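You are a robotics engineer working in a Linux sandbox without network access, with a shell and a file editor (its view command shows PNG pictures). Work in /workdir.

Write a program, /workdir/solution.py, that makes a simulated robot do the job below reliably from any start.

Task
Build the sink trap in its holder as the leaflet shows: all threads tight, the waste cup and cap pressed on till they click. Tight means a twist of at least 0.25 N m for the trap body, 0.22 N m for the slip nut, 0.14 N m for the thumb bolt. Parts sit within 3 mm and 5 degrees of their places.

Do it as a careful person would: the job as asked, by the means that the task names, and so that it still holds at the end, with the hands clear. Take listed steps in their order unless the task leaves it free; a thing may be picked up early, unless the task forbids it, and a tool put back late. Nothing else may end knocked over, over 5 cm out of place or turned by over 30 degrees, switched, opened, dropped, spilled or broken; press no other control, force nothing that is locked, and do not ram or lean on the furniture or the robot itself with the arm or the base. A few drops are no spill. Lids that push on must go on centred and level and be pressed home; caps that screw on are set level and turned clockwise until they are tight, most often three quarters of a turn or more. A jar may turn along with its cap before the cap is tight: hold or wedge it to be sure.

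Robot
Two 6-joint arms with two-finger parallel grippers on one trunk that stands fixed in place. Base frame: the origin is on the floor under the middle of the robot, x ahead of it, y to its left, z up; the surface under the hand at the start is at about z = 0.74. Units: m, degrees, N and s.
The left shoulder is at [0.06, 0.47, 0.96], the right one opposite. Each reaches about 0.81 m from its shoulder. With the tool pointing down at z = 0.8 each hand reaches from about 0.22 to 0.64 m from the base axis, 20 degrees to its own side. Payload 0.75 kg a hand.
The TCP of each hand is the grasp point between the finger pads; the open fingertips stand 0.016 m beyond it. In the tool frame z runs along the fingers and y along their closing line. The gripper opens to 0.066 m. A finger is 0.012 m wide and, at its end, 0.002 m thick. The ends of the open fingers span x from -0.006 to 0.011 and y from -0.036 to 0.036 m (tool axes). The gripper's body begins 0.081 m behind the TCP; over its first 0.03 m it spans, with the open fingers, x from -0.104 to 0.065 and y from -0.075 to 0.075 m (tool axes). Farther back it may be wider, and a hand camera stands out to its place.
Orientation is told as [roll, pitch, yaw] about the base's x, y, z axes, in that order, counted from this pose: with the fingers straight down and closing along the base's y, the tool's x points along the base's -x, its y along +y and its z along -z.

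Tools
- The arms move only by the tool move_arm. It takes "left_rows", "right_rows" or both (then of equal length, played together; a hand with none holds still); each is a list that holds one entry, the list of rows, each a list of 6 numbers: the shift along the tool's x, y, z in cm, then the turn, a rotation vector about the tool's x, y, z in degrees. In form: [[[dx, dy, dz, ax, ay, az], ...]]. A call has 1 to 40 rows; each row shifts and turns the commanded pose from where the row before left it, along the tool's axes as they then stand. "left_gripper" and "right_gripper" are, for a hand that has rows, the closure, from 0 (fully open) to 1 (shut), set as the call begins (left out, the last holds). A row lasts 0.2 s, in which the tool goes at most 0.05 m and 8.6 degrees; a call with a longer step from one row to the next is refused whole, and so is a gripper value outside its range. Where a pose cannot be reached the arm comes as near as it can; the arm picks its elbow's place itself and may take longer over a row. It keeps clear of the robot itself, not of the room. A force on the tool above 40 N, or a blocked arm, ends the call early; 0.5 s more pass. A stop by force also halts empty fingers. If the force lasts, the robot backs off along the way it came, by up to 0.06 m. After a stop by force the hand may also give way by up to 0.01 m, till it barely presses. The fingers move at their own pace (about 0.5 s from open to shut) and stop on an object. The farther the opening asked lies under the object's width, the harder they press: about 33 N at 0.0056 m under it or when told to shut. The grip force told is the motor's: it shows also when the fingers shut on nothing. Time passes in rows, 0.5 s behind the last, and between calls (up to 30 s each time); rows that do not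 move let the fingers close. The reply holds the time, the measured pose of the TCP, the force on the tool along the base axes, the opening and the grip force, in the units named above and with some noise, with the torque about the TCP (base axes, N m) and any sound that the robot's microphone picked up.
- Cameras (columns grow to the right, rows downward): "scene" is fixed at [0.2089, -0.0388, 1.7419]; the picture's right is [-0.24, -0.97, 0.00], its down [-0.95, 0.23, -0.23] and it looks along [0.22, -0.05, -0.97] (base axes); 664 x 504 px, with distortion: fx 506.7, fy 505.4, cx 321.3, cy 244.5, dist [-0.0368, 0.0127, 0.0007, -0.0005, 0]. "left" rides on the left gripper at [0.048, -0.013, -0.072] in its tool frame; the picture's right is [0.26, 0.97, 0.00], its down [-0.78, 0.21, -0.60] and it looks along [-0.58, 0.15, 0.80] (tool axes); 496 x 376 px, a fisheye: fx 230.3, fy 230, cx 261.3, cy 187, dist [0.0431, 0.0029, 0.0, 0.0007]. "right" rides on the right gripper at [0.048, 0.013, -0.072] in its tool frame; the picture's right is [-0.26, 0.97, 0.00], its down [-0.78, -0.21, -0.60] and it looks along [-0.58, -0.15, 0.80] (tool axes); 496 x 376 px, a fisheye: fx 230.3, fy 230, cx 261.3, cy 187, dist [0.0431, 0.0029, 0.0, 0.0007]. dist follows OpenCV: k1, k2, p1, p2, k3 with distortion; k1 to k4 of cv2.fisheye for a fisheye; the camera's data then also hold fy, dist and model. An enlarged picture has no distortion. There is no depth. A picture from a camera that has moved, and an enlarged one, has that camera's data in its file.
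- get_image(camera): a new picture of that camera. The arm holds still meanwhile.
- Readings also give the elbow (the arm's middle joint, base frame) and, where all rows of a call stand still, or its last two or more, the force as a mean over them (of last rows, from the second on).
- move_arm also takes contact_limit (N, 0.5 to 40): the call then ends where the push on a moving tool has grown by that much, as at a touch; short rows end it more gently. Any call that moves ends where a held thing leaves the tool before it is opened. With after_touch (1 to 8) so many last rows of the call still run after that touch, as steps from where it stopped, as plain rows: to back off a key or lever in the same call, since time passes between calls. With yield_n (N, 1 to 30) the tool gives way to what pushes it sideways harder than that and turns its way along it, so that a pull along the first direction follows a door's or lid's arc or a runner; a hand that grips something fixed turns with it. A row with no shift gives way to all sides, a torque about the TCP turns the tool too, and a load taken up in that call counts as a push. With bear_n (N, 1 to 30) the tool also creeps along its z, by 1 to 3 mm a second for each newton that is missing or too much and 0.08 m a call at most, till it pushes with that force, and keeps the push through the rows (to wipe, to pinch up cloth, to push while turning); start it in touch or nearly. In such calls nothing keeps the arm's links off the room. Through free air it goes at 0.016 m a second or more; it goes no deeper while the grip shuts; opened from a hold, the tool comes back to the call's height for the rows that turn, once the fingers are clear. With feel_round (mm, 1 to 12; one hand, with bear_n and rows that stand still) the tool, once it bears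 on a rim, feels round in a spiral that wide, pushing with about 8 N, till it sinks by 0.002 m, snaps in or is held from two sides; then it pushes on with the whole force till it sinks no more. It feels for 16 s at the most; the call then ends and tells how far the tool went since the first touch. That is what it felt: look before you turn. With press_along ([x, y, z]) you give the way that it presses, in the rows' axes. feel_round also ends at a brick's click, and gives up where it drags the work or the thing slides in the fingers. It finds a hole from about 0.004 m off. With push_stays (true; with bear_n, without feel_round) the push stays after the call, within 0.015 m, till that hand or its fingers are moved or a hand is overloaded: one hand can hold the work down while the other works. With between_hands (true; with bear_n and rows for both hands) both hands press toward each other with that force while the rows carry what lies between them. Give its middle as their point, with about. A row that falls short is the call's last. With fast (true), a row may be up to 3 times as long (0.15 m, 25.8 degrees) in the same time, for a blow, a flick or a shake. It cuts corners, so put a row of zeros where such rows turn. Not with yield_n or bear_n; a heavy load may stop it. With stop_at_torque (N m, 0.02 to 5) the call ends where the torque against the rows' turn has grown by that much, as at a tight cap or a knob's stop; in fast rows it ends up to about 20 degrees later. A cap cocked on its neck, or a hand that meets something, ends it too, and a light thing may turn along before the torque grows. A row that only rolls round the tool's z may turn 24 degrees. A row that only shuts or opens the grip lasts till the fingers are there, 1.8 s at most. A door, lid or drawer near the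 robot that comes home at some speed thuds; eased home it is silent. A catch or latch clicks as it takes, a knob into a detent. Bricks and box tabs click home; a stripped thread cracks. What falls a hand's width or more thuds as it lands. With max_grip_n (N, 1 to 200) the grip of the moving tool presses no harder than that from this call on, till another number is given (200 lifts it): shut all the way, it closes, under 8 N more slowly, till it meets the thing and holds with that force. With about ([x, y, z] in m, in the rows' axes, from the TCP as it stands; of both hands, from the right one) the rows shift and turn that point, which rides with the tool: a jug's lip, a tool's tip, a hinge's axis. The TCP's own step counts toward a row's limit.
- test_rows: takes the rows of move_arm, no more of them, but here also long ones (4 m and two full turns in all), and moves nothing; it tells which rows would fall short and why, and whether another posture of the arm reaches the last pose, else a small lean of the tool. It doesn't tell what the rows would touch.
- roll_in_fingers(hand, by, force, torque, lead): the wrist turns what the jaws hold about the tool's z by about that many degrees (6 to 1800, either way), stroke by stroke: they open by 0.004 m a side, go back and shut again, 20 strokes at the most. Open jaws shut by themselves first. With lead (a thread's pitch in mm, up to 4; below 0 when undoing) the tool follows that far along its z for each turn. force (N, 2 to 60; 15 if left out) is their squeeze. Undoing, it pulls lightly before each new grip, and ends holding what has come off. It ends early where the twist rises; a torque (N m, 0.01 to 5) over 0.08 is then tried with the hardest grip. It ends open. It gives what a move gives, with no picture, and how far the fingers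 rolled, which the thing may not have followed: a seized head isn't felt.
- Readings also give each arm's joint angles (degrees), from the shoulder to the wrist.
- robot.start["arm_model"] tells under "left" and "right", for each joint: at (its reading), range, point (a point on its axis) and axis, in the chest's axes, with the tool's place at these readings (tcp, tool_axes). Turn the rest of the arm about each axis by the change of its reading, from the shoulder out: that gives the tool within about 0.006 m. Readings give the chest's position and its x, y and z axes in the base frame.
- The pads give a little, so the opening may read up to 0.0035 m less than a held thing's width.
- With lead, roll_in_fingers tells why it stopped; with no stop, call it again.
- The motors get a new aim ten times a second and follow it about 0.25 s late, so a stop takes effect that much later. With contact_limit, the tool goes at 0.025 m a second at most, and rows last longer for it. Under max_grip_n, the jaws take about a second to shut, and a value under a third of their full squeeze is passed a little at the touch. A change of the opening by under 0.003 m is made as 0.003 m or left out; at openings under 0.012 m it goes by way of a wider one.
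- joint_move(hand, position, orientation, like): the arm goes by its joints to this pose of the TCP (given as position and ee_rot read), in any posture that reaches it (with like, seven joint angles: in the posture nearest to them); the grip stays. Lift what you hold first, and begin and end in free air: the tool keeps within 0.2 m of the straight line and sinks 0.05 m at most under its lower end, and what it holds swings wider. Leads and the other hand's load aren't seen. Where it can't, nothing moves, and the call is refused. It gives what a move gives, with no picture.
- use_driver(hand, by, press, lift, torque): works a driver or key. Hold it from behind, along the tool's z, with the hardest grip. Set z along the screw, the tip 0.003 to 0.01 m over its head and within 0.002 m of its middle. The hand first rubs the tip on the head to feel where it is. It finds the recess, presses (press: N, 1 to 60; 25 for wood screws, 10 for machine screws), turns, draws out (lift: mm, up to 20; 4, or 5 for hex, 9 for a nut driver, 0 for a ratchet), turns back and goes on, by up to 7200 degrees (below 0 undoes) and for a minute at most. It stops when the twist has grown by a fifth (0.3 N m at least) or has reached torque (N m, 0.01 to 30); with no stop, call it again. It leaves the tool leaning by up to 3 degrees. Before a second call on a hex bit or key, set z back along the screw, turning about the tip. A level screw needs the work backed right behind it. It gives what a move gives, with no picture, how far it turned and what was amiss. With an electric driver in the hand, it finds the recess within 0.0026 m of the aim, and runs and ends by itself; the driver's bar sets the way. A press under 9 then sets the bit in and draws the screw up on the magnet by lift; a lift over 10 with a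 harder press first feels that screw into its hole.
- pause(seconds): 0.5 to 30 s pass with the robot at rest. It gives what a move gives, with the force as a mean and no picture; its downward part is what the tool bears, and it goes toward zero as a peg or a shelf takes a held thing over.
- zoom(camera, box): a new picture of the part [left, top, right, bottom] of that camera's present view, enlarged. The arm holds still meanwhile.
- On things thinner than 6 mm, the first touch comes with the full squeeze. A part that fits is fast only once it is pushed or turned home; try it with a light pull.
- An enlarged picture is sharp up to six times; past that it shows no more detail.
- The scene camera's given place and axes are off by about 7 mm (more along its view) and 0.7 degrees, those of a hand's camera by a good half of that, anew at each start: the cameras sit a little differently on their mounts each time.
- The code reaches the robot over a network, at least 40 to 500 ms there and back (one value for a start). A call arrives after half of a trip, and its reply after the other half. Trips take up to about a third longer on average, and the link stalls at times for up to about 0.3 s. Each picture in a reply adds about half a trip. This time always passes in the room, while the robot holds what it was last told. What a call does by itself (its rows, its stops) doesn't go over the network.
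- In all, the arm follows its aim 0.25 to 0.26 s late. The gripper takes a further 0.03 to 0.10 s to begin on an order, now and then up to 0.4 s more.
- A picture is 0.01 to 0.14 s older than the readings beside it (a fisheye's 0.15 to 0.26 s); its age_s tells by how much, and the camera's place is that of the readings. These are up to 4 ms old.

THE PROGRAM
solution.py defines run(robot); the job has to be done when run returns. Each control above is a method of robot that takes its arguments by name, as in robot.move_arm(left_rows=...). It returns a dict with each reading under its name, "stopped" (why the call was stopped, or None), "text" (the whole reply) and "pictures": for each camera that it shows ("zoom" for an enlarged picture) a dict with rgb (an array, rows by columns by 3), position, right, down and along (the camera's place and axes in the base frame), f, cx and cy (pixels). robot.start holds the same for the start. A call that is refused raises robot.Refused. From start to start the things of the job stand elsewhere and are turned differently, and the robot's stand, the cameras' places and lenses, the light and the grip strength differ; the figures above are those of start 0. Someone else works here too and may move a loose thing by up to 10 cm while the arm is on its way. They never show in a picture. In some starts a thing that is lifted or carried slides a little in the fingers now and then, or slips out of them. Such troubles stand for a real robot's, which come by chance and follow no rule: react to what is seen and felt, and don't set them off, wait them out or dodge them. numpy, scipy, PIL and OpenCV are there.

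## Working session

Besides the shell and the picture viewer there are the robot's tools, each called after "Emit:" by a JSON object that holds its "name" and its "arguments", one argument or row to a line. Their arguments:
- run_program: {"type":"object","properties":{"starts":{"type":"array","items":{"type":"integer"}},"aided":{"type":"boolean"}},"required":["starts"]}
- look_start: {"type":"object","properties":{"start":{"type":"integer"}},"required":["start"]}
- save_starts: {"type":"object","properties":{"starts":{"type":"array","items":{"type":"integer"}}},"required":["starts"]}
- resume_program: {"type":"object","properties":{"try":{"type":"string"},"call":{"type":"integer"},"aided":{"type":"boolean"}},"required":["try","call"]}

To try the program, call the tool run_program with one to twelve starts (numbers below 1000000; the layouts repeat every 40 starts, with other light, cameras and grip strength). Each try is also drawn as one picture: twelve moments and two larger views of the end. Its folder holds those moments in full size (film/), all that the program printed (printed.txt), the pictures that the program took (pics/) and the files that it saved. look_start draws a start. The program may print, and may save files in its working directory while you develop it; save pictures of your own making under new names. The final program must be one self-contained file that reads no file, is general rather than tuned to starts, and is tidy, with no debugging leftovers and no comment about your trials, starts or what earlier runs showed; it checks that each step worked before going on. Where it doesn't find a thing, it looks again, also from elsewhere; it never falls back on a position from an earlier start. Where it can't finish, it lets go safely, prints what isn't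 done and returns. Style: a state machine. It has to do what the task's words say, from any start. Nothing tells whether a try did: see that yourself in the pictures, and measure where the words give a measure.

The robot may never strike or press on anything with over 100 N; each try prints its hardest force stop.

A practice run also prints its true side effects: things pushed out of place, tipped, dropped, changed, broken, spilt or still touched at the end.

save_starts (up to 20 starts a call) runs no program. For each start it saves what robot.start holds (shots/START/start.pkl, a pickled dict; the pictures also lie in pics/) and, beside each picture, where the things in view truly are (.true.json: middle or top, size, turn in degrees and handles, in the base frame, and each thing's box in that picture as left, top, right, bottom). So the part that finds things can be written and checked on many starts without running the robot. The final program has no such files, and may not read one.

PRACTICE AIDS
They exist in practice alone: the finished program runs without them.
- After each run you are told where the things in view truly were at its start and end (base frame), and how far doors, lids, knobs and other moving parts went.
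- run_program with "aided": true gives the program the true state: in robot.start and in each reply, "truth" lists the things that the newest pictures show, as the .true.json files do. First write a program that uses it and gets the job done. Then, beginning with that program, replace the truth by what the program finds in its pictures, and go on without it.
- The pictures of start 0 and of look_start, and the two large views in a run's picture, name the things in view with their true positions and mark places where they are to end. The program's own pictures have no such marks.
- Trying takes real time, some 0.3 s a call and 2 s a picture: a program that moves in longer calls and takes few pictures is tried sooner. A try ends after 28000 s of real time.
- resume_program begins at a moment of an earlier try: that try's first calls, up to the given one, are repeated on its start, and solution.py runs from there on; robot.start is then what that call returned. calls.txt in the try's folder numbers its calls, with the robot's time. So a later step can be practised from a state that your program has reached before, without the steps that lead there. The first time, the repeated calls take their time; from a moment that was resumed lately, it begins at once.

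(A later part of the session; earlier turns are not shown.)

View /tmp/m.png

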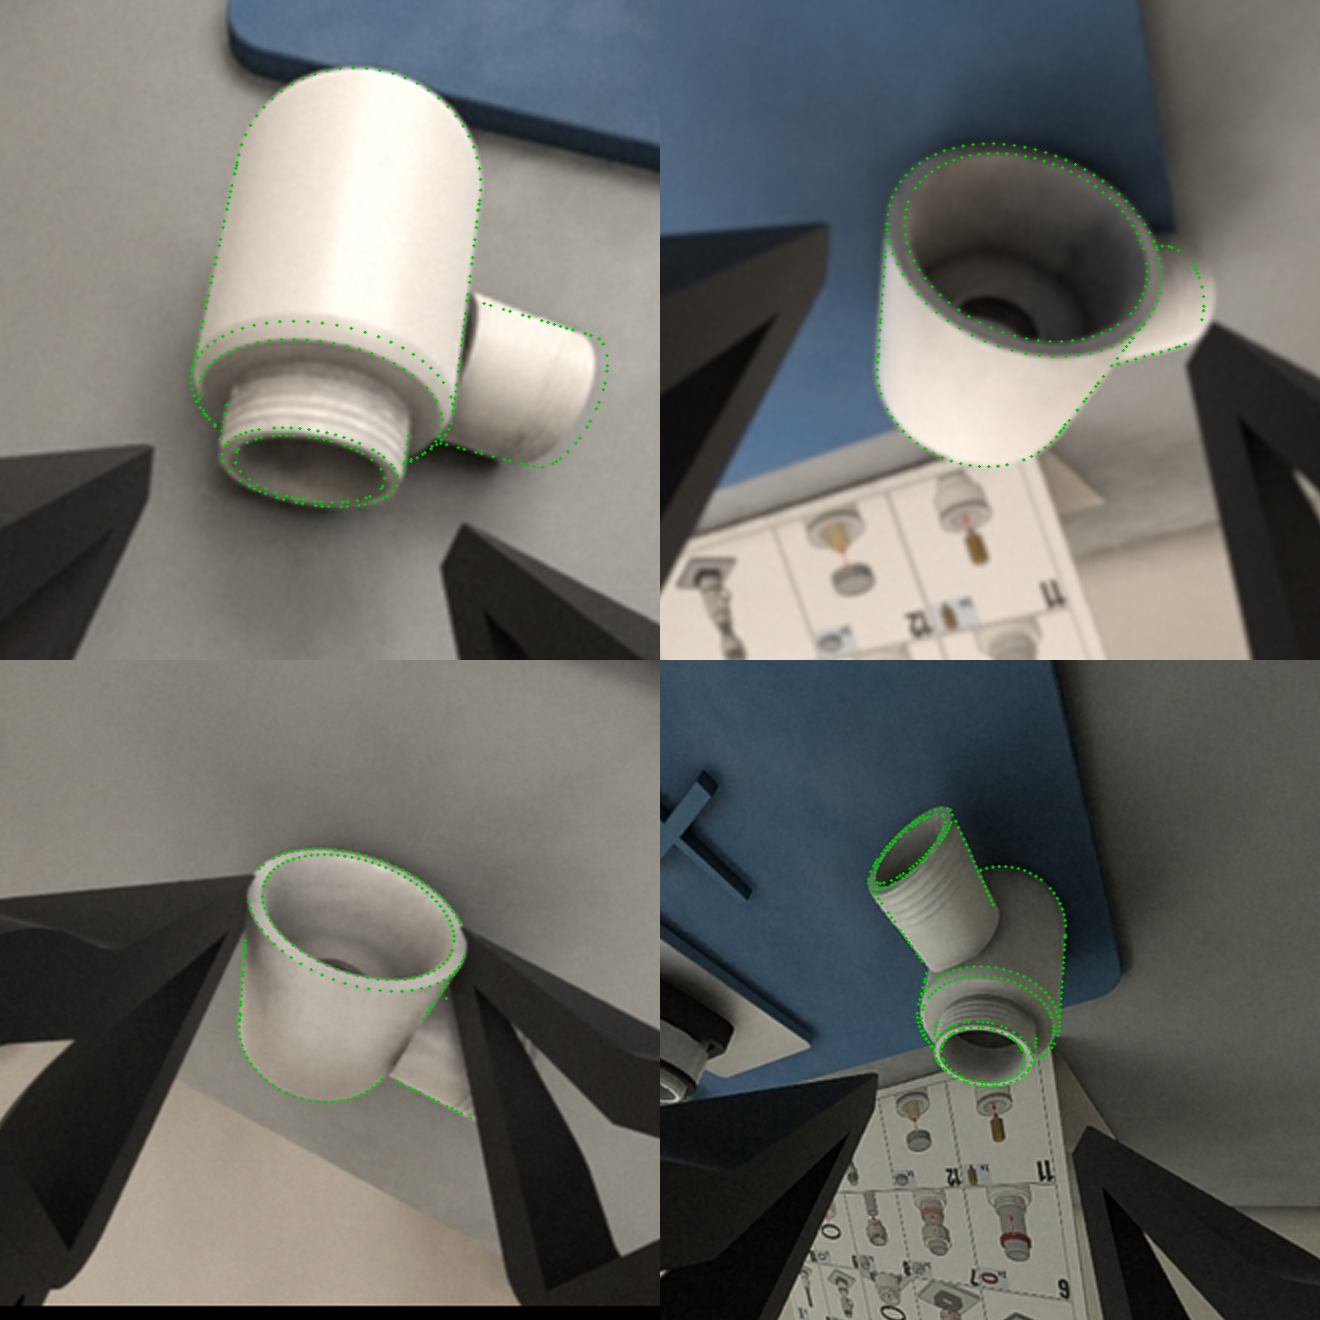

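```bash
cd /workdir; sed -n '/lower sealing ring: done/,$p' runs/033_start14/out.txt | grep -v "glide\|squeeze\|err.*tilt [0-9/]*$" | cut -c1-170 | head -48; ls runs/033_start14/L | grep jpg | sort -V | tail -22 | tr '\n' ' '
```

```text
## lower sealing ring: done
plan [trap body] call 75 t127.4 real 329 cpu 16
  pick left 60 cost 11.6 at [ 548.6  103.8  776.6] tilt 90 rest [ 566.4  245.1  740. ] 0
take [trap body] call 75 t127.4 real 332 cpu 20
    travel#76 r 1 to[ -9.  -9. 106.   2.  73. -10.] off[ 0.1 -0.5  0.6 -0.1 -0.4 -0. ]
    travel#77 l 1 to[ -9.  53.  71. -70.  60.  -4.] off[ 0.1  0.2 -0.2  0.1 -0.  -0.1]
  look15 l q0.80 st0.85 d0.5° [ 2.6 -1.5  0.4] focus0.73 [ 0.7 -1.6 -2.2] 7° err[-0.9 -0.8 -0.3] tilt 88/90 0.9s
  look16 l q0.78 st0.83 d0.1° [ 0.5 -0.1  0. ] focus0.71 [-0.1  0.4  0.1] 1° err[-0.8 -0.5  0.3] tilt 87/90 0.4s
stage [trap body] call 86 t153.5 real 384 cpu 21
    travel#87 l 3 to[ -43.   47.   79.   65.   71. -127.] off[ 0.1 -0.1  0.1 -0.5 -0.1  0.2]
  look17 FAILED
## trap body: the left hand's camera does not see what it should
recover [trap body] call 88 t161.8 real 402 cpu 22
survey [trap body] call 89 t163.8 real 405 cpu 22
    travel#90 l 1 to[  9.  -9. 106.  -2.  73.  10.] off[ 0.   0.  -0.1  0.1  0.   0.2]
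    trap body MISSING
plan [trap body] call 101 t171.9 real 448 cpu 25
    travel#102 l 1 to[-43.  43.  67. -41.  34.  51.] off[-0.1 -0.1  0.3  0.3  0.4 -0.1]
  look18 l q0.86 st0.90 d0.3° [-0.6  0.5  0.1]  0.3s
stage [trap body] call 103 t181.6 real 466 cpu 25
    travel#105 l 2 to[ -43.   47.   79.   65.   71. -127.] off[ 0.  -0.1  0.2 -0.1 -0.2  0. ]
  look19 FAILED
## trap body: the left hand's camera does not see what it should
recover [trap body] call 106 t191.8 real 493 cpu 26
survey [trap body] call 107 t193.8 real 497 cpu 26
    travel#108 l 1 to[  9.  -9. 106.  -2.  73.  10.] off[-0.   0.2 -0.4 -0.   0.   0. ]
    trap body MISSING
plan [trap body] call 119 t201.6 real 546 cpu 29
    travel#120 l 1 to[-53.  42.  60.   4.  44. -18.] off[ 0.1 -0.3  0.3 -0.1  0.  -0. ]
  look20 l q0.86 st0.88 d0.3° [ 0.5  0.9 -0.1]  0.2s
stage [trap body] call 121 t212.1 real 564 cpu 29
    travel#122 l 2 to[ -43.   47.   79.   65.   71. -127.] off[-0.1  0.1 -0.  -0.1 -0.2  0.1]
  look21 FAILED
## trap body: the left hand's camera does not see what it should
recover [trap body] call 123 t218.8 real 582 cpu 30
survey [trap body] call 124 t220.8 real 585 cpu 30
    travel#125 l 1 to[  9.  -9. 106.  -2.  73.  10.] off[-0.2  0.1 -0.2  0.1  0.1 -0.1]
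    trap body MISSING
plan [trap body] call 136 t228.3 real 625 cpu 32
    travel#137 l 1 to[-51.  48.  57.   6.  29. -19.] off[ 0.2 -0.1  0.2 -0.3 -0.1  0.1]
  look22 l q0.85 st0.84 d0.4° [ 1.6 -1.  -0.8]  0.2s
stage [trap body] call 138 t238.2 real 642 cpu 32
    travel#139 l 2 to[ -43.   47.   79.   65.   71. -128.] off[-0.2  0.  -0.1 -0.2  0.1  0.1]
  look23 FAILED
## trap body: the left hand's camera does not see what it should
recover [trap body] call 140 t244.9 real 659 cpu 33
survey [trap body] call 141 t246.8 real 663 cpu 33
    travel#142 l 1 to[  9.  -9. 106.  -2.  73.  10.] off[-0.1  0.2 -0.3  0.1  0.1 -0.2]
d21.jpg d22.jpg d23.jpg d24.jpg d25.jpg d26.jpg d27.jpg d28.jpg d29.jpg d30.jpg d31.jpg d32.jpg d33.jpg d34.jpg d35.jpg d36.jpg d37.jpg d38.jpg d39.jpg d40.jpg d41.jpg d42.jpg 
```

```bash
cd /workdir; ls; ls src; wc -l src/*; cat mk.py; nproc
```

```text
T.pkl
build.py
dev
last.sh
mk.py
mont.py
old
pics
runs
shots
solution.py
src
start0
tab.py
tab2.py
test
a_geometry.py
b_shapes.py
c_vision.py
d_arm.py
e_parts.py
f_seeing.py
g_looking.py
h_planning.py
i_hands.py
j_job.py
z_dev.py
   190 src/a_geometry.py
   240 src/b_shapes.py
   280 src/c_vision.py
   286 src/d_arm.py
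   175 src/e_parts.py
   254 src/f_seeing.py
    78 src/g_looking.py
   242 src/h_planning.py
   291 src/i_hands.py
   226 src/j_job.py
   122 src/z_dev.py
  2384 total
"""python3 mk.py final | python3 mk.py [stop_after=99] [minutes=75] [resume pickle]"""
import sys,glob
src=''.join(open(f).read() for f in sorted(glob.glob('/workdir/src/[a-y]_*.py')))
a=sys.argv[1:]
if a[:1]!=['final']:
    a+=['99','75',''][len(a):]
    src+=f'\n\nSTOP_AFTER, MINUTES, RESUME = {a[0]}, {a[1]}, {a[2]!r}\n'+open('/workdir/src/z_dev.py').read()
open('/workdir/solution.py','w').write(src)
compile(src,'solution.py','exec')
2
```

```bash
cd /workdir; cat src/a_geometry.py src/b_shapes.py
```

```text
"""Builds the sink trap in its holder, part by part, in the order of the leaflet.

The scene camera finds the board and the loose parts. Each part is then picked and put in under
the eye of a hand camera: outline models are fitted to its pictures, which also tells where the
soft arm really is. The state machine in `Job` runs the steps and recovers from setbacks.

Lengths are metres and angles radians, except in the tables, which are in millimetres and degrees.
Poses are 4 x 4 matrices. A twist is a rotation vector followed by a translation.
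"""
from contextlib import suppress
from dataclasses import dataclass
from functools import cache, cached_property, partial
from itertools import permutations, product

import cv2
import numpy as np

MM = 1e-3
DEG = np.pi / 180
UP = np.array([0.0, 0.0, 1.0])


class Setback(Exception):
    """A step did not go as planned."""


# ---------------------------------------------------------------------------------------- geometry

def shift(x=0.0, y=0.0, z=0.0):
    """A translation; array arguments give a stack of them."""
    offset = np.stack(np.broadcast_arrays(x, y, z), -1)
    pose = np.tile(np.eye(4), offset.shape[:-1] + (1, 1))
    pose[..., :3, 3] = offset
    return pose


def rotation(axis, angle):
    """A turn about a coordinate axis; an array of angles gives a stack of them."""
    i, j = (axis + 1) % 3, (axis + 2) % 3
    pose = np.tile(np.eye(4), np.shape(angle) + (1, 1))
    pose[..., i, i] = pose[..., j, j] = np.cos(angle)
    pose[..., j, i] = np.sin(angle)
    pose[..., i, j] = -np.sin(angle)
    return pose


rx, ry, rz = (partial(rotation, axis) for axis in range(3))
inverse = np.linalg.inv


def norm(vectors):
    return np.linalg.norm(vectors, axis=-1)


def unit(vectors):
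    return vectors / (norm(vectors)[..., None] + 1e-12)


def wrap(angle):
    return (angle + np.pi) % (2 * np.pi) - np.pi


def circle(count):
    return np.arange(count) * 2 * np.pi / count


def apply(pose, points):
    """Points (or one point) carried by a pose (or by a stack of poses)."""
    if np.ndim(points) == 1:
        return pose[..., :3, :3] @ points + pose[..., :3, 3]
    return points @ np.swapaxes(pose[..., :3, :3], -1, -2) + pose[..., None, :3, 3]


def twisted(pose, twist, pivot=None):
    """The pose turned about the pivot (its own origin by default) and then shifted."""
    pivot = pose[:3, 3] if pivot is None else pivot
    motion = np.eye(4)
    motion[:3, :3] = cv2.Rodrigues(np.array(twist[:3], float))[0]
    motion[:3, 3] = pivot - motion[:3, :3] @ pivot + twist[3:]
    return motion @ pose


def twist_between(start, end):
    turn = end[:3, :3] @ start[:3, :3].T
    axis = np.array([turn[2, 1] - turn[1, 2], turn[0, 2] - turn[2, 0], turn[1, 0] - turn[0, 1]]) / 2
    return np.r_[unit(axis) * np.arctan2(norm(axis), (np.trace(turn) - 1) / 2), end[:3, 3] - start[:3, 3]]


def lever(arm):
    """Carries a twist over to a point that lies `arm` from its pivot."""
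    matrix = np.eye(6)
    matrix[3:, :3] = np.cross(np.eye(3), arm).T
    return matrix


def yaw_of(pose):
    return np.arctan2(pose[1, 0] - pose[0, 1], pose[0, 0] + pose[1, 1])


def tilt_of(pose):
    return np.arccos(np.clip(pose[..., 2, 2], -1, 1))


def raised(pose, height):
    return shift(z=height) @ pose


def backed(tool, distance):
    return tool @ shift(z=-distance)


def spun_like(pose, other):
    """The pose turned about its own z axis to come nearest to the other."""
    return pose @ rz(yaw_of(inverse(pose) @ other))


# -------------------------------------------------------------------------------------- kinematics

SHOULDERS = {"left": np.array([0.06, 0.47, 0.9601]), "right": np.array([0.06, -0.47, 0.9601])}
JOINT_SIGNS = {"left": np.array([-1, 1, 1, -1, 1, -1]), "right": np.ones(6)}
JOINT_AXES = (2, 1, 1, 0, 1, 0)
ELBOW_OFFSET, UPPER_ARM, FOREARM, HAND = 0.05955, 0.3, 0.3, 0.1998
LINK_MASSES = np.array([0.0, 0.79, 0.32, 0.41, 0.115, 0.6])
LINK_CENTRES = np.array([(0, 0, 0), (20, 0, 260), (105, 0, 0), (-49, 7, 0), (47, 0, 11), (110, 0, 15)]) * MM
POINTING_DOWN = ry(np.pi)
FLANGE = shift(x=HAND) @ ry(np.pi / 2)
PAD = np.array([3.6, 0.0, 12.0]) * MM  # the point between the fingertips that holds a part


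def link_frames(side, joints):
    """The frames of the six links, each with its origin on its joint's axis."""
    q = np.moveaxis(joints, -1, 0)
    frames = [shift(*SHOULDERS[side]) @ rz(q[0])]
    for step in (ry(q[1]), shift(ELBOW_OFFSET, 0, UPPER_ARM) @ ry(q[2] - np.pi / 2),
                 shift(x=FOREARM) @ rx(q[3]), ry(q[4]), rx(q[5])):
        frames.append(frames[-1] @ step)
    return frames


def forward(side, joints):
    return link_frames(side, joints)[-1] @ FLANGE


def backward(side, tool):
    """Joint angles with the elbow up and the wrist bent down; NaN where the pose is out of reach."""
    wrist = tool[..., :3, 3] - HAND * tool[..., :3, 2] - SHOULDERS[side]
    reach, upper = norm(wrist), np.hypot(ELBOW_OFFSET, UPPER_ARM)
    crank = np.arctan2(ELBOW_OFFSET, UPPER_ARM)
    with np.errstate(invalid="ignore"):
        lift = np.arccos((upper ** 2 + reach ** 2 - FOREARM ** 2) / (2 * upper * reach))
        elbow = np.arccos((reach ** 2 - upper ** 2 - FOREARM ** 2) / (2 * upper * FOREARM)) + crank
    waist = np.arctan2(wrist[..., 1], wrist[..., 0])
    shoulder = np.arctan2(norm(wrist[..., :2]), wrist[..., 2]) - lift - crank
    m = ry(np.pi / 2 - shoulder - elbow) @ rz(-waist) @ tool @ ry(-np.pi / 2)
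    return np.stack([waist, shoulder, elbow, np.arctan2(m[..., 1, 0], -m[..., 2, 0]),
                     np.arccos(np.clip(m[..., 0, 0], -1, 1)), np.arctan2(m[..., 0, 1], m[..., 0, 2])], -1)


def jacobian(side, joints, point):
    """The twist of the hand about a point for a unit turn of each joint."""
    frames = link_frames(side, joints)
    axes = np.array([frame[:3, axis] for frame, axis in zip(frames, JOINT_AXES)])
    return np.c_[axes, np.cross(axes, point - np.array(frames)[:, :3, 3])].T


def gravity_torques(side, joints):
    frames = link_frames(side, joints)
    moments = [mass * apply(frame, centre) for frame, centre, mass in zip(frames, LINK_CENTRES, LINK_MASSES)]
    torques = [(np.cross(sum(moments[j:]) - LINK_MASSES[j:].sum() * frame[..., :3, 3], -9.81 * UP)
                * frame[..., :3, axis]).sum(-1) for j, (frame, axis) in enumerate(zip(frames, JOINT_AXES))]
    return np.stack(torques, -1)


def strain(joints):
    """How awkward a posture is: 0 if easy, infinite if stretched, singular or near a joint's end."""
    waist, shoulder, elbow, roll, bend, spin = np.moveaxis(np.asarray(joints) / DEG, -1, 0)
    allowed = ((abs(waist) < 120) & (shoulder > -70) & (shoulder < 66) & (elbow > 28) & (elbow < 165)
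               & (abs(roll) < 162) & (bend > 17) & (bend < 118) & (abs(spin) < 163))
    excess = [(62 - elbow) / 14, (32 - bend) / 10, (abs(roll) - 90) / 50, (abs(spin) - 130) / 40]
    return np.where(allowed, (np.maximum(excess, 0) ** 2).sum(0), np.inf)


def hand_pose(heading, pitch, flip=0.0):
    """The tool with its pad at the origin, leaning by `pitch` to point along `heading`.

    The hand camera rides on the low side, or on the high side with a flip of half a turn.
    """
    return rz(heading) @ ry(-pitch) @ POINTING_DOWN @ rz(flip) @ shift(*-PAD)


# ------------------------------------------------------------------------------------------ shapes

def rim(radius, z, ripple=0.0, count=72):
    """Points and tangents of a level circle, with twelve flutes if it has a ripple."""
    angle = circle(count) + np.pi / count
    phase = (angle * 6 / np.pi) % 1 - 0.5
    out = np.c_[np.cos(angle), np.sin(angle), 0 * angle]
    points = out * (radius + ripple * (4 * abs(phase) - 1))[:, None] + z * UP
    return points, unit(np.cross(UP, out) * radius + out * (ripple * np.sign(phase) * 24 / np.pi)[:, None])


def frame_line(x0, x1, y0, y1, radius, z, count):
    """Points and tangents of a level rectangle with round corners."""
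    centres = [(x1 - radius, y1 - radius, z), (x0 + radius, y1 - radius, z),
               (x0 + radius, y0 + radius, z), (x1 - radius, y0 + radius, z)]
    points, outs = [], []
    for k, centre in enumerate(centres):
        angle = (k + np.r_[0.17, 0.5, 0.83, np.ones(count)]) * np.pi / 2
        along = np.r_[0, 0, 0, (np.arange(count) + 0.5) / count]
        outs.append(np.c_[np.cos(angle), np.sin(angle), 0 * angle])
        points.append(centre + radius * outs[-1] + np.outer(along, np.subtract(centres[(k + 1) % 4], centre)))
    return np.vstack(points), np.cross(UP, np.vstack(outs))


def square(half, radius, z, count):
    return frame_line(-half, half, -half, half, radius, z, count)


def convex_faces(corners):
    """The planes (normal, distance) that bound the convex hull of a few points."""
    corners = np.array(corners, float)
    a, b, c = corners[np.indices((len(corners),) * 3).reshape(3, -1)]
    normals = unit(np.cross(b - a, c - a))
    planes = np.c_[normals, (normals * a).sum(1)]
    outer = (norm(normals) > 0.5) & ((corners @ normals.T).max(0) < planes[:, 3] + 1e-6)
    return np.unique(planes[outer].round(4), axis=0)


class Shape:
    """A rigid model in millimetres: the edges that show in a picture and the solids behind them.

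    lines: (points, tangents) of sharp edges; flanks: (radius, z0, z1) of round walls seen in profile;
    tubes: (bore, radius, z0, z1); boxes: (x0, x1, y0, y1, z0, z1); hulls: planes; kids: (pose, Shape).
    """

    def __init__(self, lines=(), flanks=(), tubes=(), boxes=(), hulls=(), kids=()):
        self.points = np.vstack([np.zeros((0, 3))] + [points for points, _ in lines]) * MM
        self.tangents = np.vstack([np.zeros((0, 3))] + [tangents for _, tangents in lines])
        self.labels = np.repeat(np.arange(len(lines)), [len(points) for points, _ in lines])
        self.flanks = np.reshape(flanks, (-1, 3)) * MM
        self.tubes = np.reshape(tubes, (-1, 4)) * MM
        self.boxes = np.reshape(boxes, (-1, 3, 2)) * MM
        self.hulls = [planes * (1, 1, 1, MM) for planes in hulls]
        self.hulls += [np.c_[np.r_[-np.eye(3), np.eye(3)], np.r_[-box[:, 0], box[:, 1]]] for box in self.boxes]
        self.kids = kids

    @cached_property
    def skin(self):
        """Points all over the round solids."""
        rings = [rim(radius, z, count=36)[0] for _, radius, z0, z1 in self.tubes
                 for z in np.linspace(z0, z1, 2 + int((z1 - z0) / (6 * MM)))]
        return np.vstack(rings + [apply(pose, kid.skin) for pose, kid in self.kids])

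    @cached_property
    def core(self):
        """A few points within the walls: wherever they show in a picture, the part's colour does."""
        return np.vstack([rim((bore + radius) / 2, (z0 + z1) / 2, count=12)[0] for bore, radius, z0, z1 in self.tubes])

    @cached_property
    def bounds(self):
        corners = np.vstack([self.skin if len(self.tubes) else np.zeros((0, 3)), *self.boxes.transpose(0, 2, 1)])
        return corners.min(0), corners.max(0)

    @cached_property
    def filled(self):
        """The shape without its bores."""
        return Shape(tubes=self.tubes * (0, 1, 1, 1) / MM, kids=self.kids)

    def edges(self, eye):
        """Points, tangents and line labels of all the edges, for a camera at `eye`."""
        points, tangents, labels = [self.points], [self.tangents], [self.labels]
        for radius, z0, z1 in self.flanks:
            heights = np.linspace(z0, z1, max(3, round((z1 - z0) / (1.5 * MM))))
            for side in (1, -1):
                angle = np.arctan2(eye[1], eye[0]) + side * np.arccos(radius / max(radius, norm(eye[:2])))
                points.append(np.outer(heights, UP) + (radius * np.cos(angle), radius * np.sin(angle), 0))
                tangents.append(np.tile(UP, (len(heights), 1)))
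                labels.append(np.full(len(heights), 20 + len(labels)))
        for pose, kid in self.kids:
            kid_points, kid_tangents, kid_labels = kid.edges(apply(inverse(pose), eye))
            points.append(apply(pose, kid_points))
            tangents.append(kid_tangents @ pose[:3, :3].T)
            labels.append(kid_labels + 40)
        return np.vstack(points), np.vstack(tangents), np.concatenate(labels)

    def hides(self, points, eye, inset=0.25 * MM):
        """Which of the points lie behind a solid, seen from `eye`."""
        rays = eye - points + 1e-9
        bore, radius, z0, z1 = self.tubes.T[:, :, None]
        ends = np.sort([(z0 + inset - points[:, 2]) / rays[:, 2], (z1 - inset - points[:, 2]) / rays[:, 2]], 0)
        enter, leave = np.maximum(ends[0], 0), np.minimum(ends[1], 1)
        a, b, c = ((u[:, :2] * v[:, :2]).sum(1) for u, v in ((rays, rays), (rays, points), (points, points)))
        nearest, first, last = ((a * t + 2 * b) * t + c for t in (np.clip(-b / a, enter, leave), enter, leave))
        hidden = ((enter < leave) & (nearest < (radius - inset) ** 2)
                  & (np.maximum(first, last) > (bore + inset) ** 2)).any(0)
        for planes in self.hulls:
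            slope = planes[:, :3] @ rays.T + 1e-12
            cross = (planes[:, 3:] - inset - planes[:, :3] @ points.T) / slope
            hidden |= np.where(slope < 0, cross, 0).max(0, initial=0) < np.where(slope > 0, cross, 1).min(0, initial=1)
        for pose, kid in self.kids:
            hidden |= kid.hides(apply(inverse(pose), points), apply(inverse(pose), eye), inset)
        return hidden

    def distance(self, points):
        """Signed distance of the points from the solids."""
        x, y, z = points.T
        radial = np.hypot(x, y)
        gaps = [(np.maximum(radial - radius, bore - radial), np.maximum(z0 - z, z - z1))
                for bore, radius, z0, z1 in self.tubes]
        gaps += [[np.maximum(low - v, v - high) for v, (low, high) in zip((x, y, z), box)] for box in self.boxes]
        distances = [np.sqrt((np.maximum(gap, 0) ** 2).sum(0)) + np.minimum(np.max(gap, 0), 0) for gap in gaps]
        return np.min(distances + [kid.distance(apply(inverse(pose), points)) for pose, kid in self.kids], 0)


@dataclass(eq=False)
class Thing:
    name: str
    shape: Shape
    pose: np.ndarray


def rims(*sizes):
    return [rim(*size) for size in sizes]


TABLE_TOP = 0.74
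BOARD_TOP = TABLE_TOP + 8 * MM
BOARD_OUTLINE = (-175, 105, -265, 265)  # about the holder's place on it
RING_STANDS = ((-45, 125), (-45, -125))
BOARD = Shape(
    lines=[frame_line(*BOARD_OUTLINE, 15, z, 150) for z in (0, -7)],
    boxes=[(-174, 104, -264, 264, -8, 0)])
BOARD_FITTINGS = Shape(boxes=[(-137, -121, -58, -42, 0, 14)] + [
    (x - dx, x + dx, y - dy, y + dy, 0, 7.5) for x, y in RING_STANDS for dx, dy in ((31, 3), (3, 31))])
HOLDER = Shape(
    lines=[square(65, 6, 9.8, 50), square(30.5, 10, 28.1, 20), square(30.5, 10, 9.8, 20),
           square(24.5, 3, 28.1, 16), square(22.7, 1, 9.8, 16)],
    boxes=[(-64.5, 64.5, -64.5, 64.5, 0, 9.8), (22.7, 30.5, -28, 28, 9.8, 26), (-30.5, -22.7, -28, 28, 9.8, 26),
           (-28, 28, 22.7, 30.5, 9.8, 26), (-28, 28, -30.5, -22.7, 9.8, 26)])
ROBOT_STAND = Shape(boxes=[(-300, 200, -700, 700, 600, 830), (-50, 170, 380, 560, 830, 1010),
                           (-50, 170, -560, -380, 830, 1010)])
LEAFLET = Shape(lines=[frame_line(0, 297, -210, 210, 0.5, 0, 80)], boxes=[(0, 297, -210, 210, -12, -1)])
LEAFLET_PLACE = shift(145 * MM, 0, -7 * MM) @ ry(-63 * DEG)

SEDIMENT_CUP = Shape(
    lines=rims((21, 56), (22.65, 56), (28, 22.2, 0.5), (28, 44, 0.5)) + [square(21.3, 4, 0, 12)],
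    flanks=[(24, 45.5, 53.5), (28.35, 23, 42.5)],
    tubes=[(21, 27.5, 22.2, 44), (21, 24, 44, 55), (21, 22.65, 55, 56), (0, 21, 0, 22.2)],
    boxes=[(-21.3, 21.3, -19.3, 19.3, 0, 22.2), (-19.3, 19.3, -21.3, 21.3, 0, 22.2)])
SEALING_RING = Shape(lines=rims((24.5, 0), (24.5, 3.8), (28.5, 0), (28.5, 3.8)), tubes=[(24.5, 28.5, 0, 3.8)])
OUTLET = Shape(lines=rims((15.3, 57.8), (13, 57.8)), flanks=[(15.3, 30.5, 55.5)], tubes=[(13, 15.3, 26, 57.8)])
TRAP_BODY = Shape(
    lines=rims((28.5, 0), (25.3, 0), (28.5, 53.5), (26.5, 55.5), (19, 68), (16.3, 68)),
    flanks=[(28.5, 1.5, 52.5), (20, 57.5, 65.5)],
    tubes=[(25.3, 28.5, 0, 53.5), (16.3, 26.5, 52, 55.5), (16.3, 20, 55.5, 67), (16.3, 19, 67, 68)],
    kids=[(shift(z=36 * MM) @ ry(np.pi / 2), OUTLET)])
DIP_TUBE = Shape(
    lines=rims((12.9, 0), (14.6, 0), (16, 1.5), (16, 93.5), (14.6, 95), (12.9, 95)),
    flanks=[(16, 2.5, 92.5)],
    tubes=[(12.9, 16, 1.5, 93.5), (12.9, 14.6, 0, 95)])
RED_WASHER = Shape(lines=rims((17.2, 0), (17.2, 7), (20, 0), (20, 7)), tubes=[(17.2, 20, 0, 7)])
SLIP_NUT = Shape(
    lines=rims((24.1, 0, 0.5), (24.1, 20, 0.5), (16.1, 20, 0.25), (20.5, 0)),
    flanks=[(24.45, 1.5, 18.5)],
    tubes=[(20.5, 23.6, 0, 20), (16.35, 21, 17, 20)])
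WASTE_CUP = Shape(
    lines=rims((19.8, 0), (28.5, 15.2), (28.5, 38), (22.6, 41), (20.5, 41)),
    flanks=[(19.8, 1.5, 12.5), (28.5, 15.5, 36.5)],
    tubes=[(16, 19.8, 0, 15.2), (20.5, 28.5, 15.2, 38), (20.5, 22.6, 38, 41), (0, 22, 15, 18)])
STRAINER = Shape(
    lines=rims((30, 17), (18.3, 17), (30, 15), (19, 0)),
    flanks=[(19, 1.5, 13.5)],
    tubes=[(18.3, 30, 15, 17), (18.3, 19, 0, 15), (0, 19, 0, 2)])
THUMB_BOLT = Shape(
    lines=[rim(*size, count=32) for size in ((9.6, 12), (9.6, 40), (8, 42), (2, 0))],
    flanks=[(9.6, 12.5, 38.5), (2.9, 2.5, 9.5)],
    tubes=[(0, 9.6, 12, 40), (0, 8, 40, 42), (0, 2.9, 1, 12)])
WASTE_CAP = Shape(
    lines=rims((21, 0), (21, 11.2)),
    flanks=[(21, 1.5, 8.5)],
    tubes=[(0, 21, 0, 11.2), (0, 15, 11.2, 12.5), (0, 6, 12.5, 13.8)])

FINGER_FACES = convex_faces([
    (-1, 0, 16), (8, 0, 16), (-1, 3, 16), (8, 3, 16), (-24.5, 6.5, -48), (31.5, 6.5, -48), (-7, 13.4, -12),
    (14.3, 13.4, -12), (-14, 27, -40), (21, 27, -40), (-20, 7, -81), (27, 7, -81), (-18, 26, -81), (25, 26, -81)])


def gripper_shape(width):
    finger = FINGER_FACES + np.outer(FINGER_FACES[:, 1] * width / 2 / MM + 1, (0, 0, 0, 1))
    return Shape(hulls=[finger, finger * (1, -1, 1, 1)], boxes=[(-22, 24, -75, 75, -115, -81)])


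# Balls (x, y, z, radius) that stand in for the hand when paths are checked.
FINGER_BALLS = np.array([
    (-1, 0.5, 16, 0), (8, 0.5, 16, 0), (-1, 3, 16, 0), (8, 3, 16, 0), (-1, 4.5, 5, 3.5), (8, 4.5, 5, 3.5),
    (-3.5, 7.5, -7, 5.5), (11, 7.5, -7, 5.5), (-7, 12, -23, 8.5), (14, 12, -23, 8.5),
    (-11, 18, -43, 13), (18, 18, -43, 13), (-8, 19, -66, 15), (15, 19, -66, 15)]) * MM
PALM_BALLS = np.array(
    [(x, y, -97, 26) for x in (-8, 10) for y in (-58, -20, 20, 58)]
    + [(x, y, z, 26) for x in (-88, -52) for y in (-10, 10) for z in (-96, -124)]
    + [(50, y, z, 22) for y in (-16, 16) for z in (-78, -102)]
    + [(0, 0, z, 46) for z in (-140, -175, -210)]) * MM
LINK_RADIUS = 50 * MM


def hand_balls(width):
    finger = FINGER_BALLS + (0, width / 2, 0, 0)
    return np.vstack([finger, finger * (1, -1, 1, 1), PALM_BALLS])


def link_balls(side, joints):
    """Centres of the balls along the forearm and the upper arm."""
    frames = link_frames(side, joints)
    along = np.linspace(0.15, 1, 6)[:, None]
    return np.concatenate([apply(frames[2], (1 - along) * (FOREARM, 0, 0)),
                           apply(frames[1], along[4:] * (ELBOW_OFFSET, 0, UPPER_ARM))], -2)


class Balls:
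    """A shape made of balls, for distances alone."""

    def __init__(self, centres, radii):
        self.centres, self.radii = centres, radii
        self.bounds = (centres - radii[:, None]).min(0), (centres + radii[:, None]).max(0)

    def distance(self, points):
        squares = (points ** 2).sum(1)[:, None] - 2 * points @ self.centres.T + (self.centres ** 2).sum(1)
        return (np.sqrt(abs(squares)) - self.radii).min(1)
```

```bash
cd /workdir; cat src/c_vision.py
```

```text
# ------------------------------------------------------------------------------------------ vision

RANDOM = np.random.default_rng(0)
EDGE_BINS = 8


class View:
    """A picture without distortion, and the pose of the camera that took it."""

    def __init__(self, rgb, focal, centre, pose):
        self.rgb = np.ascontiguousarray(rgb)
        self.focal, self.centre, self.pose = focal, np.array(centre, float), pose
        self.size = np.array(self.rgb.shape[1::-1])

    @classmethod
    def of(cls, picture):
        left, _, right = np.linalg.svd(np.array([picture[axis] for axis in ("right", "down", "along")]).T)
        pose = shift(*picture["position"])
        pose[:3, :3] = left @ right
        return cls(picture["rgb"], picture["f"], (picture["cx"], picture["cy"]), pose)

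    @property
    def eye(self):
        return self.pose[:3, 3]

    @property
    def projection(self):
        """Turns a direction in the base frame into homogeneous pixels."""
        lens = np.array([[self.focal, 0, self.centre[0]], [0, self.focal, self.centre[1]], [0, 0, 1]])
        return lens @ self.pose[:3, :3].T

    def pixels(self, points):
        """Where the points show; those behind the camera come to lie far outside the picture."""
        image = (points - self.eye) @ self.projection.T
        return np.where(image[..., 2:] > 5 * MM, image[..., :2] / np.maximum(image[..., 2:], 5 * MM), -1e4)

    def shows(self, pixels, border=5):
        return ((pixels > border) & (pixels < self.size - border)).all(-1)

    def on_level(self, pixels, z):
        rays = np.c_[pixels, np.ones(len(pixels))] @ inverse(self.projection).T
        return self.eye + rays * (z - self.eye[2]) / rays[:, 2:]

    def normals(self, points, tangents):
        along = unit(self.pixels(points + 0.1 * MM * tangents) - self.pixels(points))
        return np.c_[along[:, 1], -along[:, 0]]

    def motion(self, points, pivot):
        """How the points move in the picture for each component of a twist about the pivot."""
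        axes = self.pose[:3, :3].T
        local = (points - self.eye) @ axes.T
        depth = np.maximum(local[:, 2, None, None], 5 * MM)
        slide = self.focal * (axes[:2] - local[:, :2, None] / depth * axes[2]) / depth
        return np.concatenate([np.cross((points - pivot)[:, None], slide), slide], 2)

    @cached_property
    def colours(self):
        return self.rgb.astype(np.float32)

    def profiles(self, pixels, normals, offsets):
        """The colours along short lines across an edge, averaged along it."""
        lines = pixels[:, None] + offsets[:, None] * normals[:, None]
        along = normals[:, None, ::-1] * (-1, 1)
        return sum(cv2.remap(self.colours, (lines + step * along).astype(np.float32), None, cv2.INTER_CUBIC,
                             borderMode=cv2.BORDER_REPLICATE) for step in range(-2, 3)) / 5

    def edges_near(self, pixels, normals, reach):
        """Offsets and strengths of the four clearest edges within `reach` pixels along each normal."""
        offsets = np.arange(-reach - 1, reach + 1.01, 0.5)
        profiles = self.profiles(pixels, normals, offsets)
        slope = norm(profiles[:, 3:] - profiles[:, :-3]) / 1.5
        before, here, after = slope[:, :-2], slope[:, 1:-1], slope[:, 2:]
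        strength = np.where((here > before) & (here >= after), here, 0)
        place = offsets[1:-4] + 0.75 + 0.25 * (before - after) / np.minimum(before - 2 * here + after, -1e-6)
        best = np.argsort(-strength, 1)[:, :4]
        return np.take_along_axis(place, best, 1), np.take_along_axis(strength, best, 1)

    @cached_property
    def grain(self):
        """The strength of the edges that noise alone makes."""
        angles = circle(300)
        spots = RANDOM.uniform(0.2, 0.8, (300, 2)) * self.size
        return 1.5 * np.percentile(self.edges_near(spots, np.c_[np.cos(angles), np.sin(angles)], 3)[1][:, 0], 25)

    @cached_property
    def masks(self):
        """Which pixels may show a thing of each colour."""
        red, green, blue = np.log(cv2.GaussianBlur(self.colours, (0, 0), 1.0).transpose(2, 0, 1) + 6)
        bright = np.maximum(np.maximum(red, green), blue)
        masks = {"blue": blue - red > 0.3, "red": red - green > 0.6,
                 "gold": (green - blue > 0.5) & (red - green < 0.6),
                 "black": bright < np.percentile(bright[::8, ::8], 80) - 0.75}
        masks["pale"] = ~(masks["blue"] | masks["red"] | masks["gold"])
        return masks

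    @cached_property
    def edge_map(self):
        """The edge pixels, and the direction across the edge at every pixel."""
        smooth = cv2.GaussianBlur(self.colours, (0, 0), 1.0)
        dx, dy = cv2.Sobel(smooth, cv2.CV_32F, 1, 0), cv2.Sobel(smooth, cv2.CV_32F, 0, 1)
        xx, yy, xy = (np.einsum("ijk,ijk->ij", a, b) for a, b in ((dx, dx), (dy, dy), (dx, dy)))
        angle, strength = np.arctan2(2 * xy, xx - yy) / 2, np.sqrt(xx + yy)
        slopes = [(strength * component(angle)).astype(np.int16) for component in (np.cos, np.sin)]
        return cv2.Canny(*slopes, 20, 36, L2gradient=True) > 0, angle

    @cached_property
    def edge_distances(self):
        """For each of a few directions, how far every pixel is from an edge that runs that way."""
        edges, angle = self.edge_map
        maps = []
        for direction in circle(EDGE_BINS) / 2:
            free = np.ones(edges.shape, np.uint8)
            free[edges] = abs(np.cos(angle[edges] - direction)) < 0.94
            maps.append(np.minimum(cv2.distanceTransform(free, cv2.DIST_L2, 3) * 4, 255).astype(np.uint8))
        return np.array(maps)

    def index(self, pixels):
        """Places of pixels (points, 2, ...) in the flattened picture."""
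        whole = np.rint(pixels).astype(np.int32)
        return whole[:, 1] * np.int32(self.size[0]) + whole[:, 0]

    def closeness(self, indices, normals, tolerance):
        """Over points (rows), the sum of: 1 on a matching edge, falling to 0 at `tolerance` pixels off."""
        bins = np.rint(np.arctan2(normals[:, 1], normals[:, 0]) / np.pi * EDGE_BINS).astype(np.int32) % EDGE_BINS
        distances = self.edge_distances.take(indices + bins[:, None] * np.int32(self.size.prod()), mode="clip")
        limit = np.uint8(min(4 * tolerance, 255))
        return len(normals) - np.minimum(distances, limit).sum(0, np.int32) / limit


def hidden(points, eye, things):
    mask = np.zeros(len(points), bool)
    for thing in things:
        back = inverse(thing.pose)
        mask[~mask] = thing.shape.hides(apply(back, points[~mask]), apply(back, eye))
    return mask


def outline(view, things, blockers, spacing):
    """Points and tangents of the things' edges that show in the view, and the index of their owners."""
    found = []
    for index, thing in enumerate(things):
        points, tangents, labels = thing.shape.edges(apply(inverse(thing.pose), view.eye))
        points = apply(thing.pose, points)
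        pixels = view.pixels(points)
        keep = np.flatnonzero(view.shows(pixels))
        cells = (pixels[keep] // spacing).astype(int) @ (1, 1000) + labels[keep] * 1000 ** 2
        keep = keep[np.unique(cells, return_index=True)[1]]
        found.append((points[keep], tangents[keep] @ thing.pose[:3, :3].T, np.full(len(keep), index)))
    points, tangents, owners = (np.concatenate(column) for column in zip(*found))
    keep = ~hidden(points, view.eye, [*things, *blockers])
    return points[keep], tangents[keep], owners[keep]


@dataclass
class Freedom:
    """A way in which some things may be off together: by the twist root @ (unit normal) about the pivot."""
    things: list
    pivot: np.ndarray
    root: np.ndarray

    @classmethod
    def within(cls, things, frame, degrees, millimetres):
        """Standard deviations about and along the axes of a frame."""
        sigmas = np.r_[np.broadcast_to(degrees, 3) * DEG, np.broadcast_to(millimetres, 3) * MM]
        return cls(things, frame[:3, 3], np.kron(np.eye(2), frame[:3, :3]) * sigmas)


class Fit:
    """Lays the outlines of things on the edges of a view, moving them within their freedoms.

    Earlier freedoms carry the later ones along. The things keep their poses; see `placed`.
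    """

    def __init__(self, view, things, blockers, freedoms):
        self.view, self.things, self.blockers, self.freedoms = view, things, blockers, freedoms
        self.state = np.zeros((len(freedoms), 6))
        self.spread = np.eye(self.state.size)
        self.owners, self.weights = np.zeros(0, int), np.zeros(0)

    def motion(self, thing, among=slice(None)):
        motion = np.eye(4)
        for freedom, state in list(zip(self.freedoms, self.state))[among][::-1]:
            if thing in freedom.things:
                motion = twisted(motion, freedom.root @ state, freedom.pivot)
        return motion

    def placed(self, thing, among=slice(None)):
        return self.motion(thing, among) @ thing.pose

    def sample(self, spacing):
        """Picks the edge points that show at present; they are kept in their owners' own frames."""
        things, blockers = ([Thing(t.name, t.shape, self.placed(t)) for t in group]
                            for group in (self.things, self.blockers))
        points, tangents, self.owners = outline(self.view, things, blockers, spacing)
        back = inverse(np.array([thing.pose for thing in things]))[self.owners]
        self.samples = back @ np.stack([np.c_[points, np.ones(len(points))], np.c_[tangents, 0 * self.owners]], 2)

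    def project(self):
        """Pixels and normals of the samples, and how they move with the state of each freedom."""
        poses = np.array([self.placed(thing) for thing in self.things])
        points, tangents = (poses[self.owners, :3] @ self.samples).transpose(2, 0, 1)
        motions = []
        for k, freedom in enumerate(self.freedoms):
            pivot = apply(self.motion(freedom.things[0], slice(k + 1)), freedom.pivot)
            moved = np.array([thing in freedom.things for thing in self.things])[self.owners]
            motions.append(self.view.motion(points, pivot) @ freedom.root * moved[:, None, None])
        return self.view.pixels(points), self.view.normals(points, tangents), motions

    def hunt(self, k, rounds=7, spacing=11, scale=1.0):
        """A coarse random search over one freedom that narrows round by round."""
        for step in range(rounds):
            if step % 3 == 0:
                self.sample(spacing)
            pixels, normals, motions = self.project()
            moved = np.flatnonzero(motions[k].any((1, 2)))
            if len(moved) < 4 or scale * np.percentile(norm(motions[k][moved]), 90) < 1:
                return
            trials = RANDOM.standard_normal((1200, 6), np.float32) * np.float32(scale) * self.freedoms[k].root.any(0)
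            trials[0] = 0
            motion = motions[k][moved].astype(np.float32)
            tolerance = max(2.5, 0.5 * scale * np.median(norm(motion)))
            spots = pixels[moved, :, None].astype(np.float32) + motion @ trials.T
            score = self.view.closeness(self.view.index(spots), normals[moved], tolerance)
            self.state[k] += trials[np.argsort(norm(self.state[k] + trials) ** 2 / 2 - score)[:8]].mean(0)
            scale *= 0.65

    def refine(self, spacing=4):
        """Least squares on the nearby edges, each weighted by how clear and how near it is."""
        self.sample(spacing)
        self.weights = np.zeros(len(self.owners))
        if not len(self.owners):
            return self
        for reach, sigma in ((5, 2.0), (3, 1.0), (3, 0.6)):
            pixels, normals, motions = self.project()
            slopes = np.einsum("nk,nkj->nj", normals, np.concatenate(motions, 2))
            offsets, strength = self.view.edges_near(pixels, normals, reach)
            clear = np.maximum(strength - self.view.grain, 0) / (strength + 3)
            step, gain = np.zeros(self.state.size), 1 / (6 * sigma ** 2)
            for _ in range(6):
                match = clear * np.exp(-((offsets - (slopes @ step)[:, None]) / sigma) ** 2 / 2)
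                match /= match.sum(1, keepdims=True) + 0.1
                self.weights = match.sum(1)
                self.spread = inverse(gain * (slopes.T * self.weights) @ slopes + np.eye(len(step)))
                step = self.spread @ (gain * slopes.T @ (match * offsets).sum(1) - self.state.ravel())
            self.state += step.reshape(-1, 6)
        return self

    def quality(self, things=None):
        """The share of the (given) things' outlines that lies on edges; 0 if hardly any is in view."""
        chosen = np.array([things is None or thing in things for thing in self.things])[self.owners]
        return self.weights[chosen].sum() / max(chosen.sum(), 20)


def finger_mount(view, mount, width):
    """The hand camera's true pose in the tool frame, from the fingers' straight edges; None if unseen."""
    lines = [((-0.86, 0, 16), (-24.5, 6.56, -48), np.linspace(0.04, 0.6, 16), -1),
             ((8, 3.04, 16), (14.3, 13.36, -12), np.linspace(0.06, 0.8, 12), 1),
             ((8, 0, 16), (-0.86, 0, 16), np.linspace(0.25, 0.75, 3), -1)]
    points, tangents = [], []
    for side in (1, -1):
        for start, end, along, bright_side in lines:
            start, end = (np.array([start, end]) * MM + (0, width / 2, 0)) * (1, side, 1)
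            points += list(start + np.outer(along, end - start))
            tangents += [unit(end - start) * side * bright_side] * len(along)
    points, tangents = np.array(points), np.array(tangents)
    prior = np.diag(1 / np.r_[[0.3 * DEG] * 3, [4 * MM] * 3] ** 2)
    view.pose, total = mount, np.zeros(6)
    for reach in (40, 25, 15, 8, 4, 3):
        normals, offsets = view.normals(points, tangents), np.arange(-reach - 2, reach + 2.01, 0.25)
        light = np.log(np.maximum(view.profiles(view.pixels(points), normals, offsets).max(2), 0) + 30)
        rise = light[:, 12:] - light[:, :-12]
        found, seen = offsets[6:-6][rise.argmax(1)], rise.max(1) > 0.2
        slopes, step = -np.einsum("nk,nkj->nj", normals, view.motion(points, view.eye)), np.zeros(6)
        for _ in range(8):
            weighted = slopes.T * seen / (1 + ((found - slopes @ step) * 5 / reach) ** 2)
            step = np.linalg.solve(weighted @ slopes + prior, weighted @ found - prior @ total)
        view.pose, total = twisted(view.pose, step), total + step
    return view.pose if np.mean(seen & (abs(found) < 1)) > 0.7 else None
```

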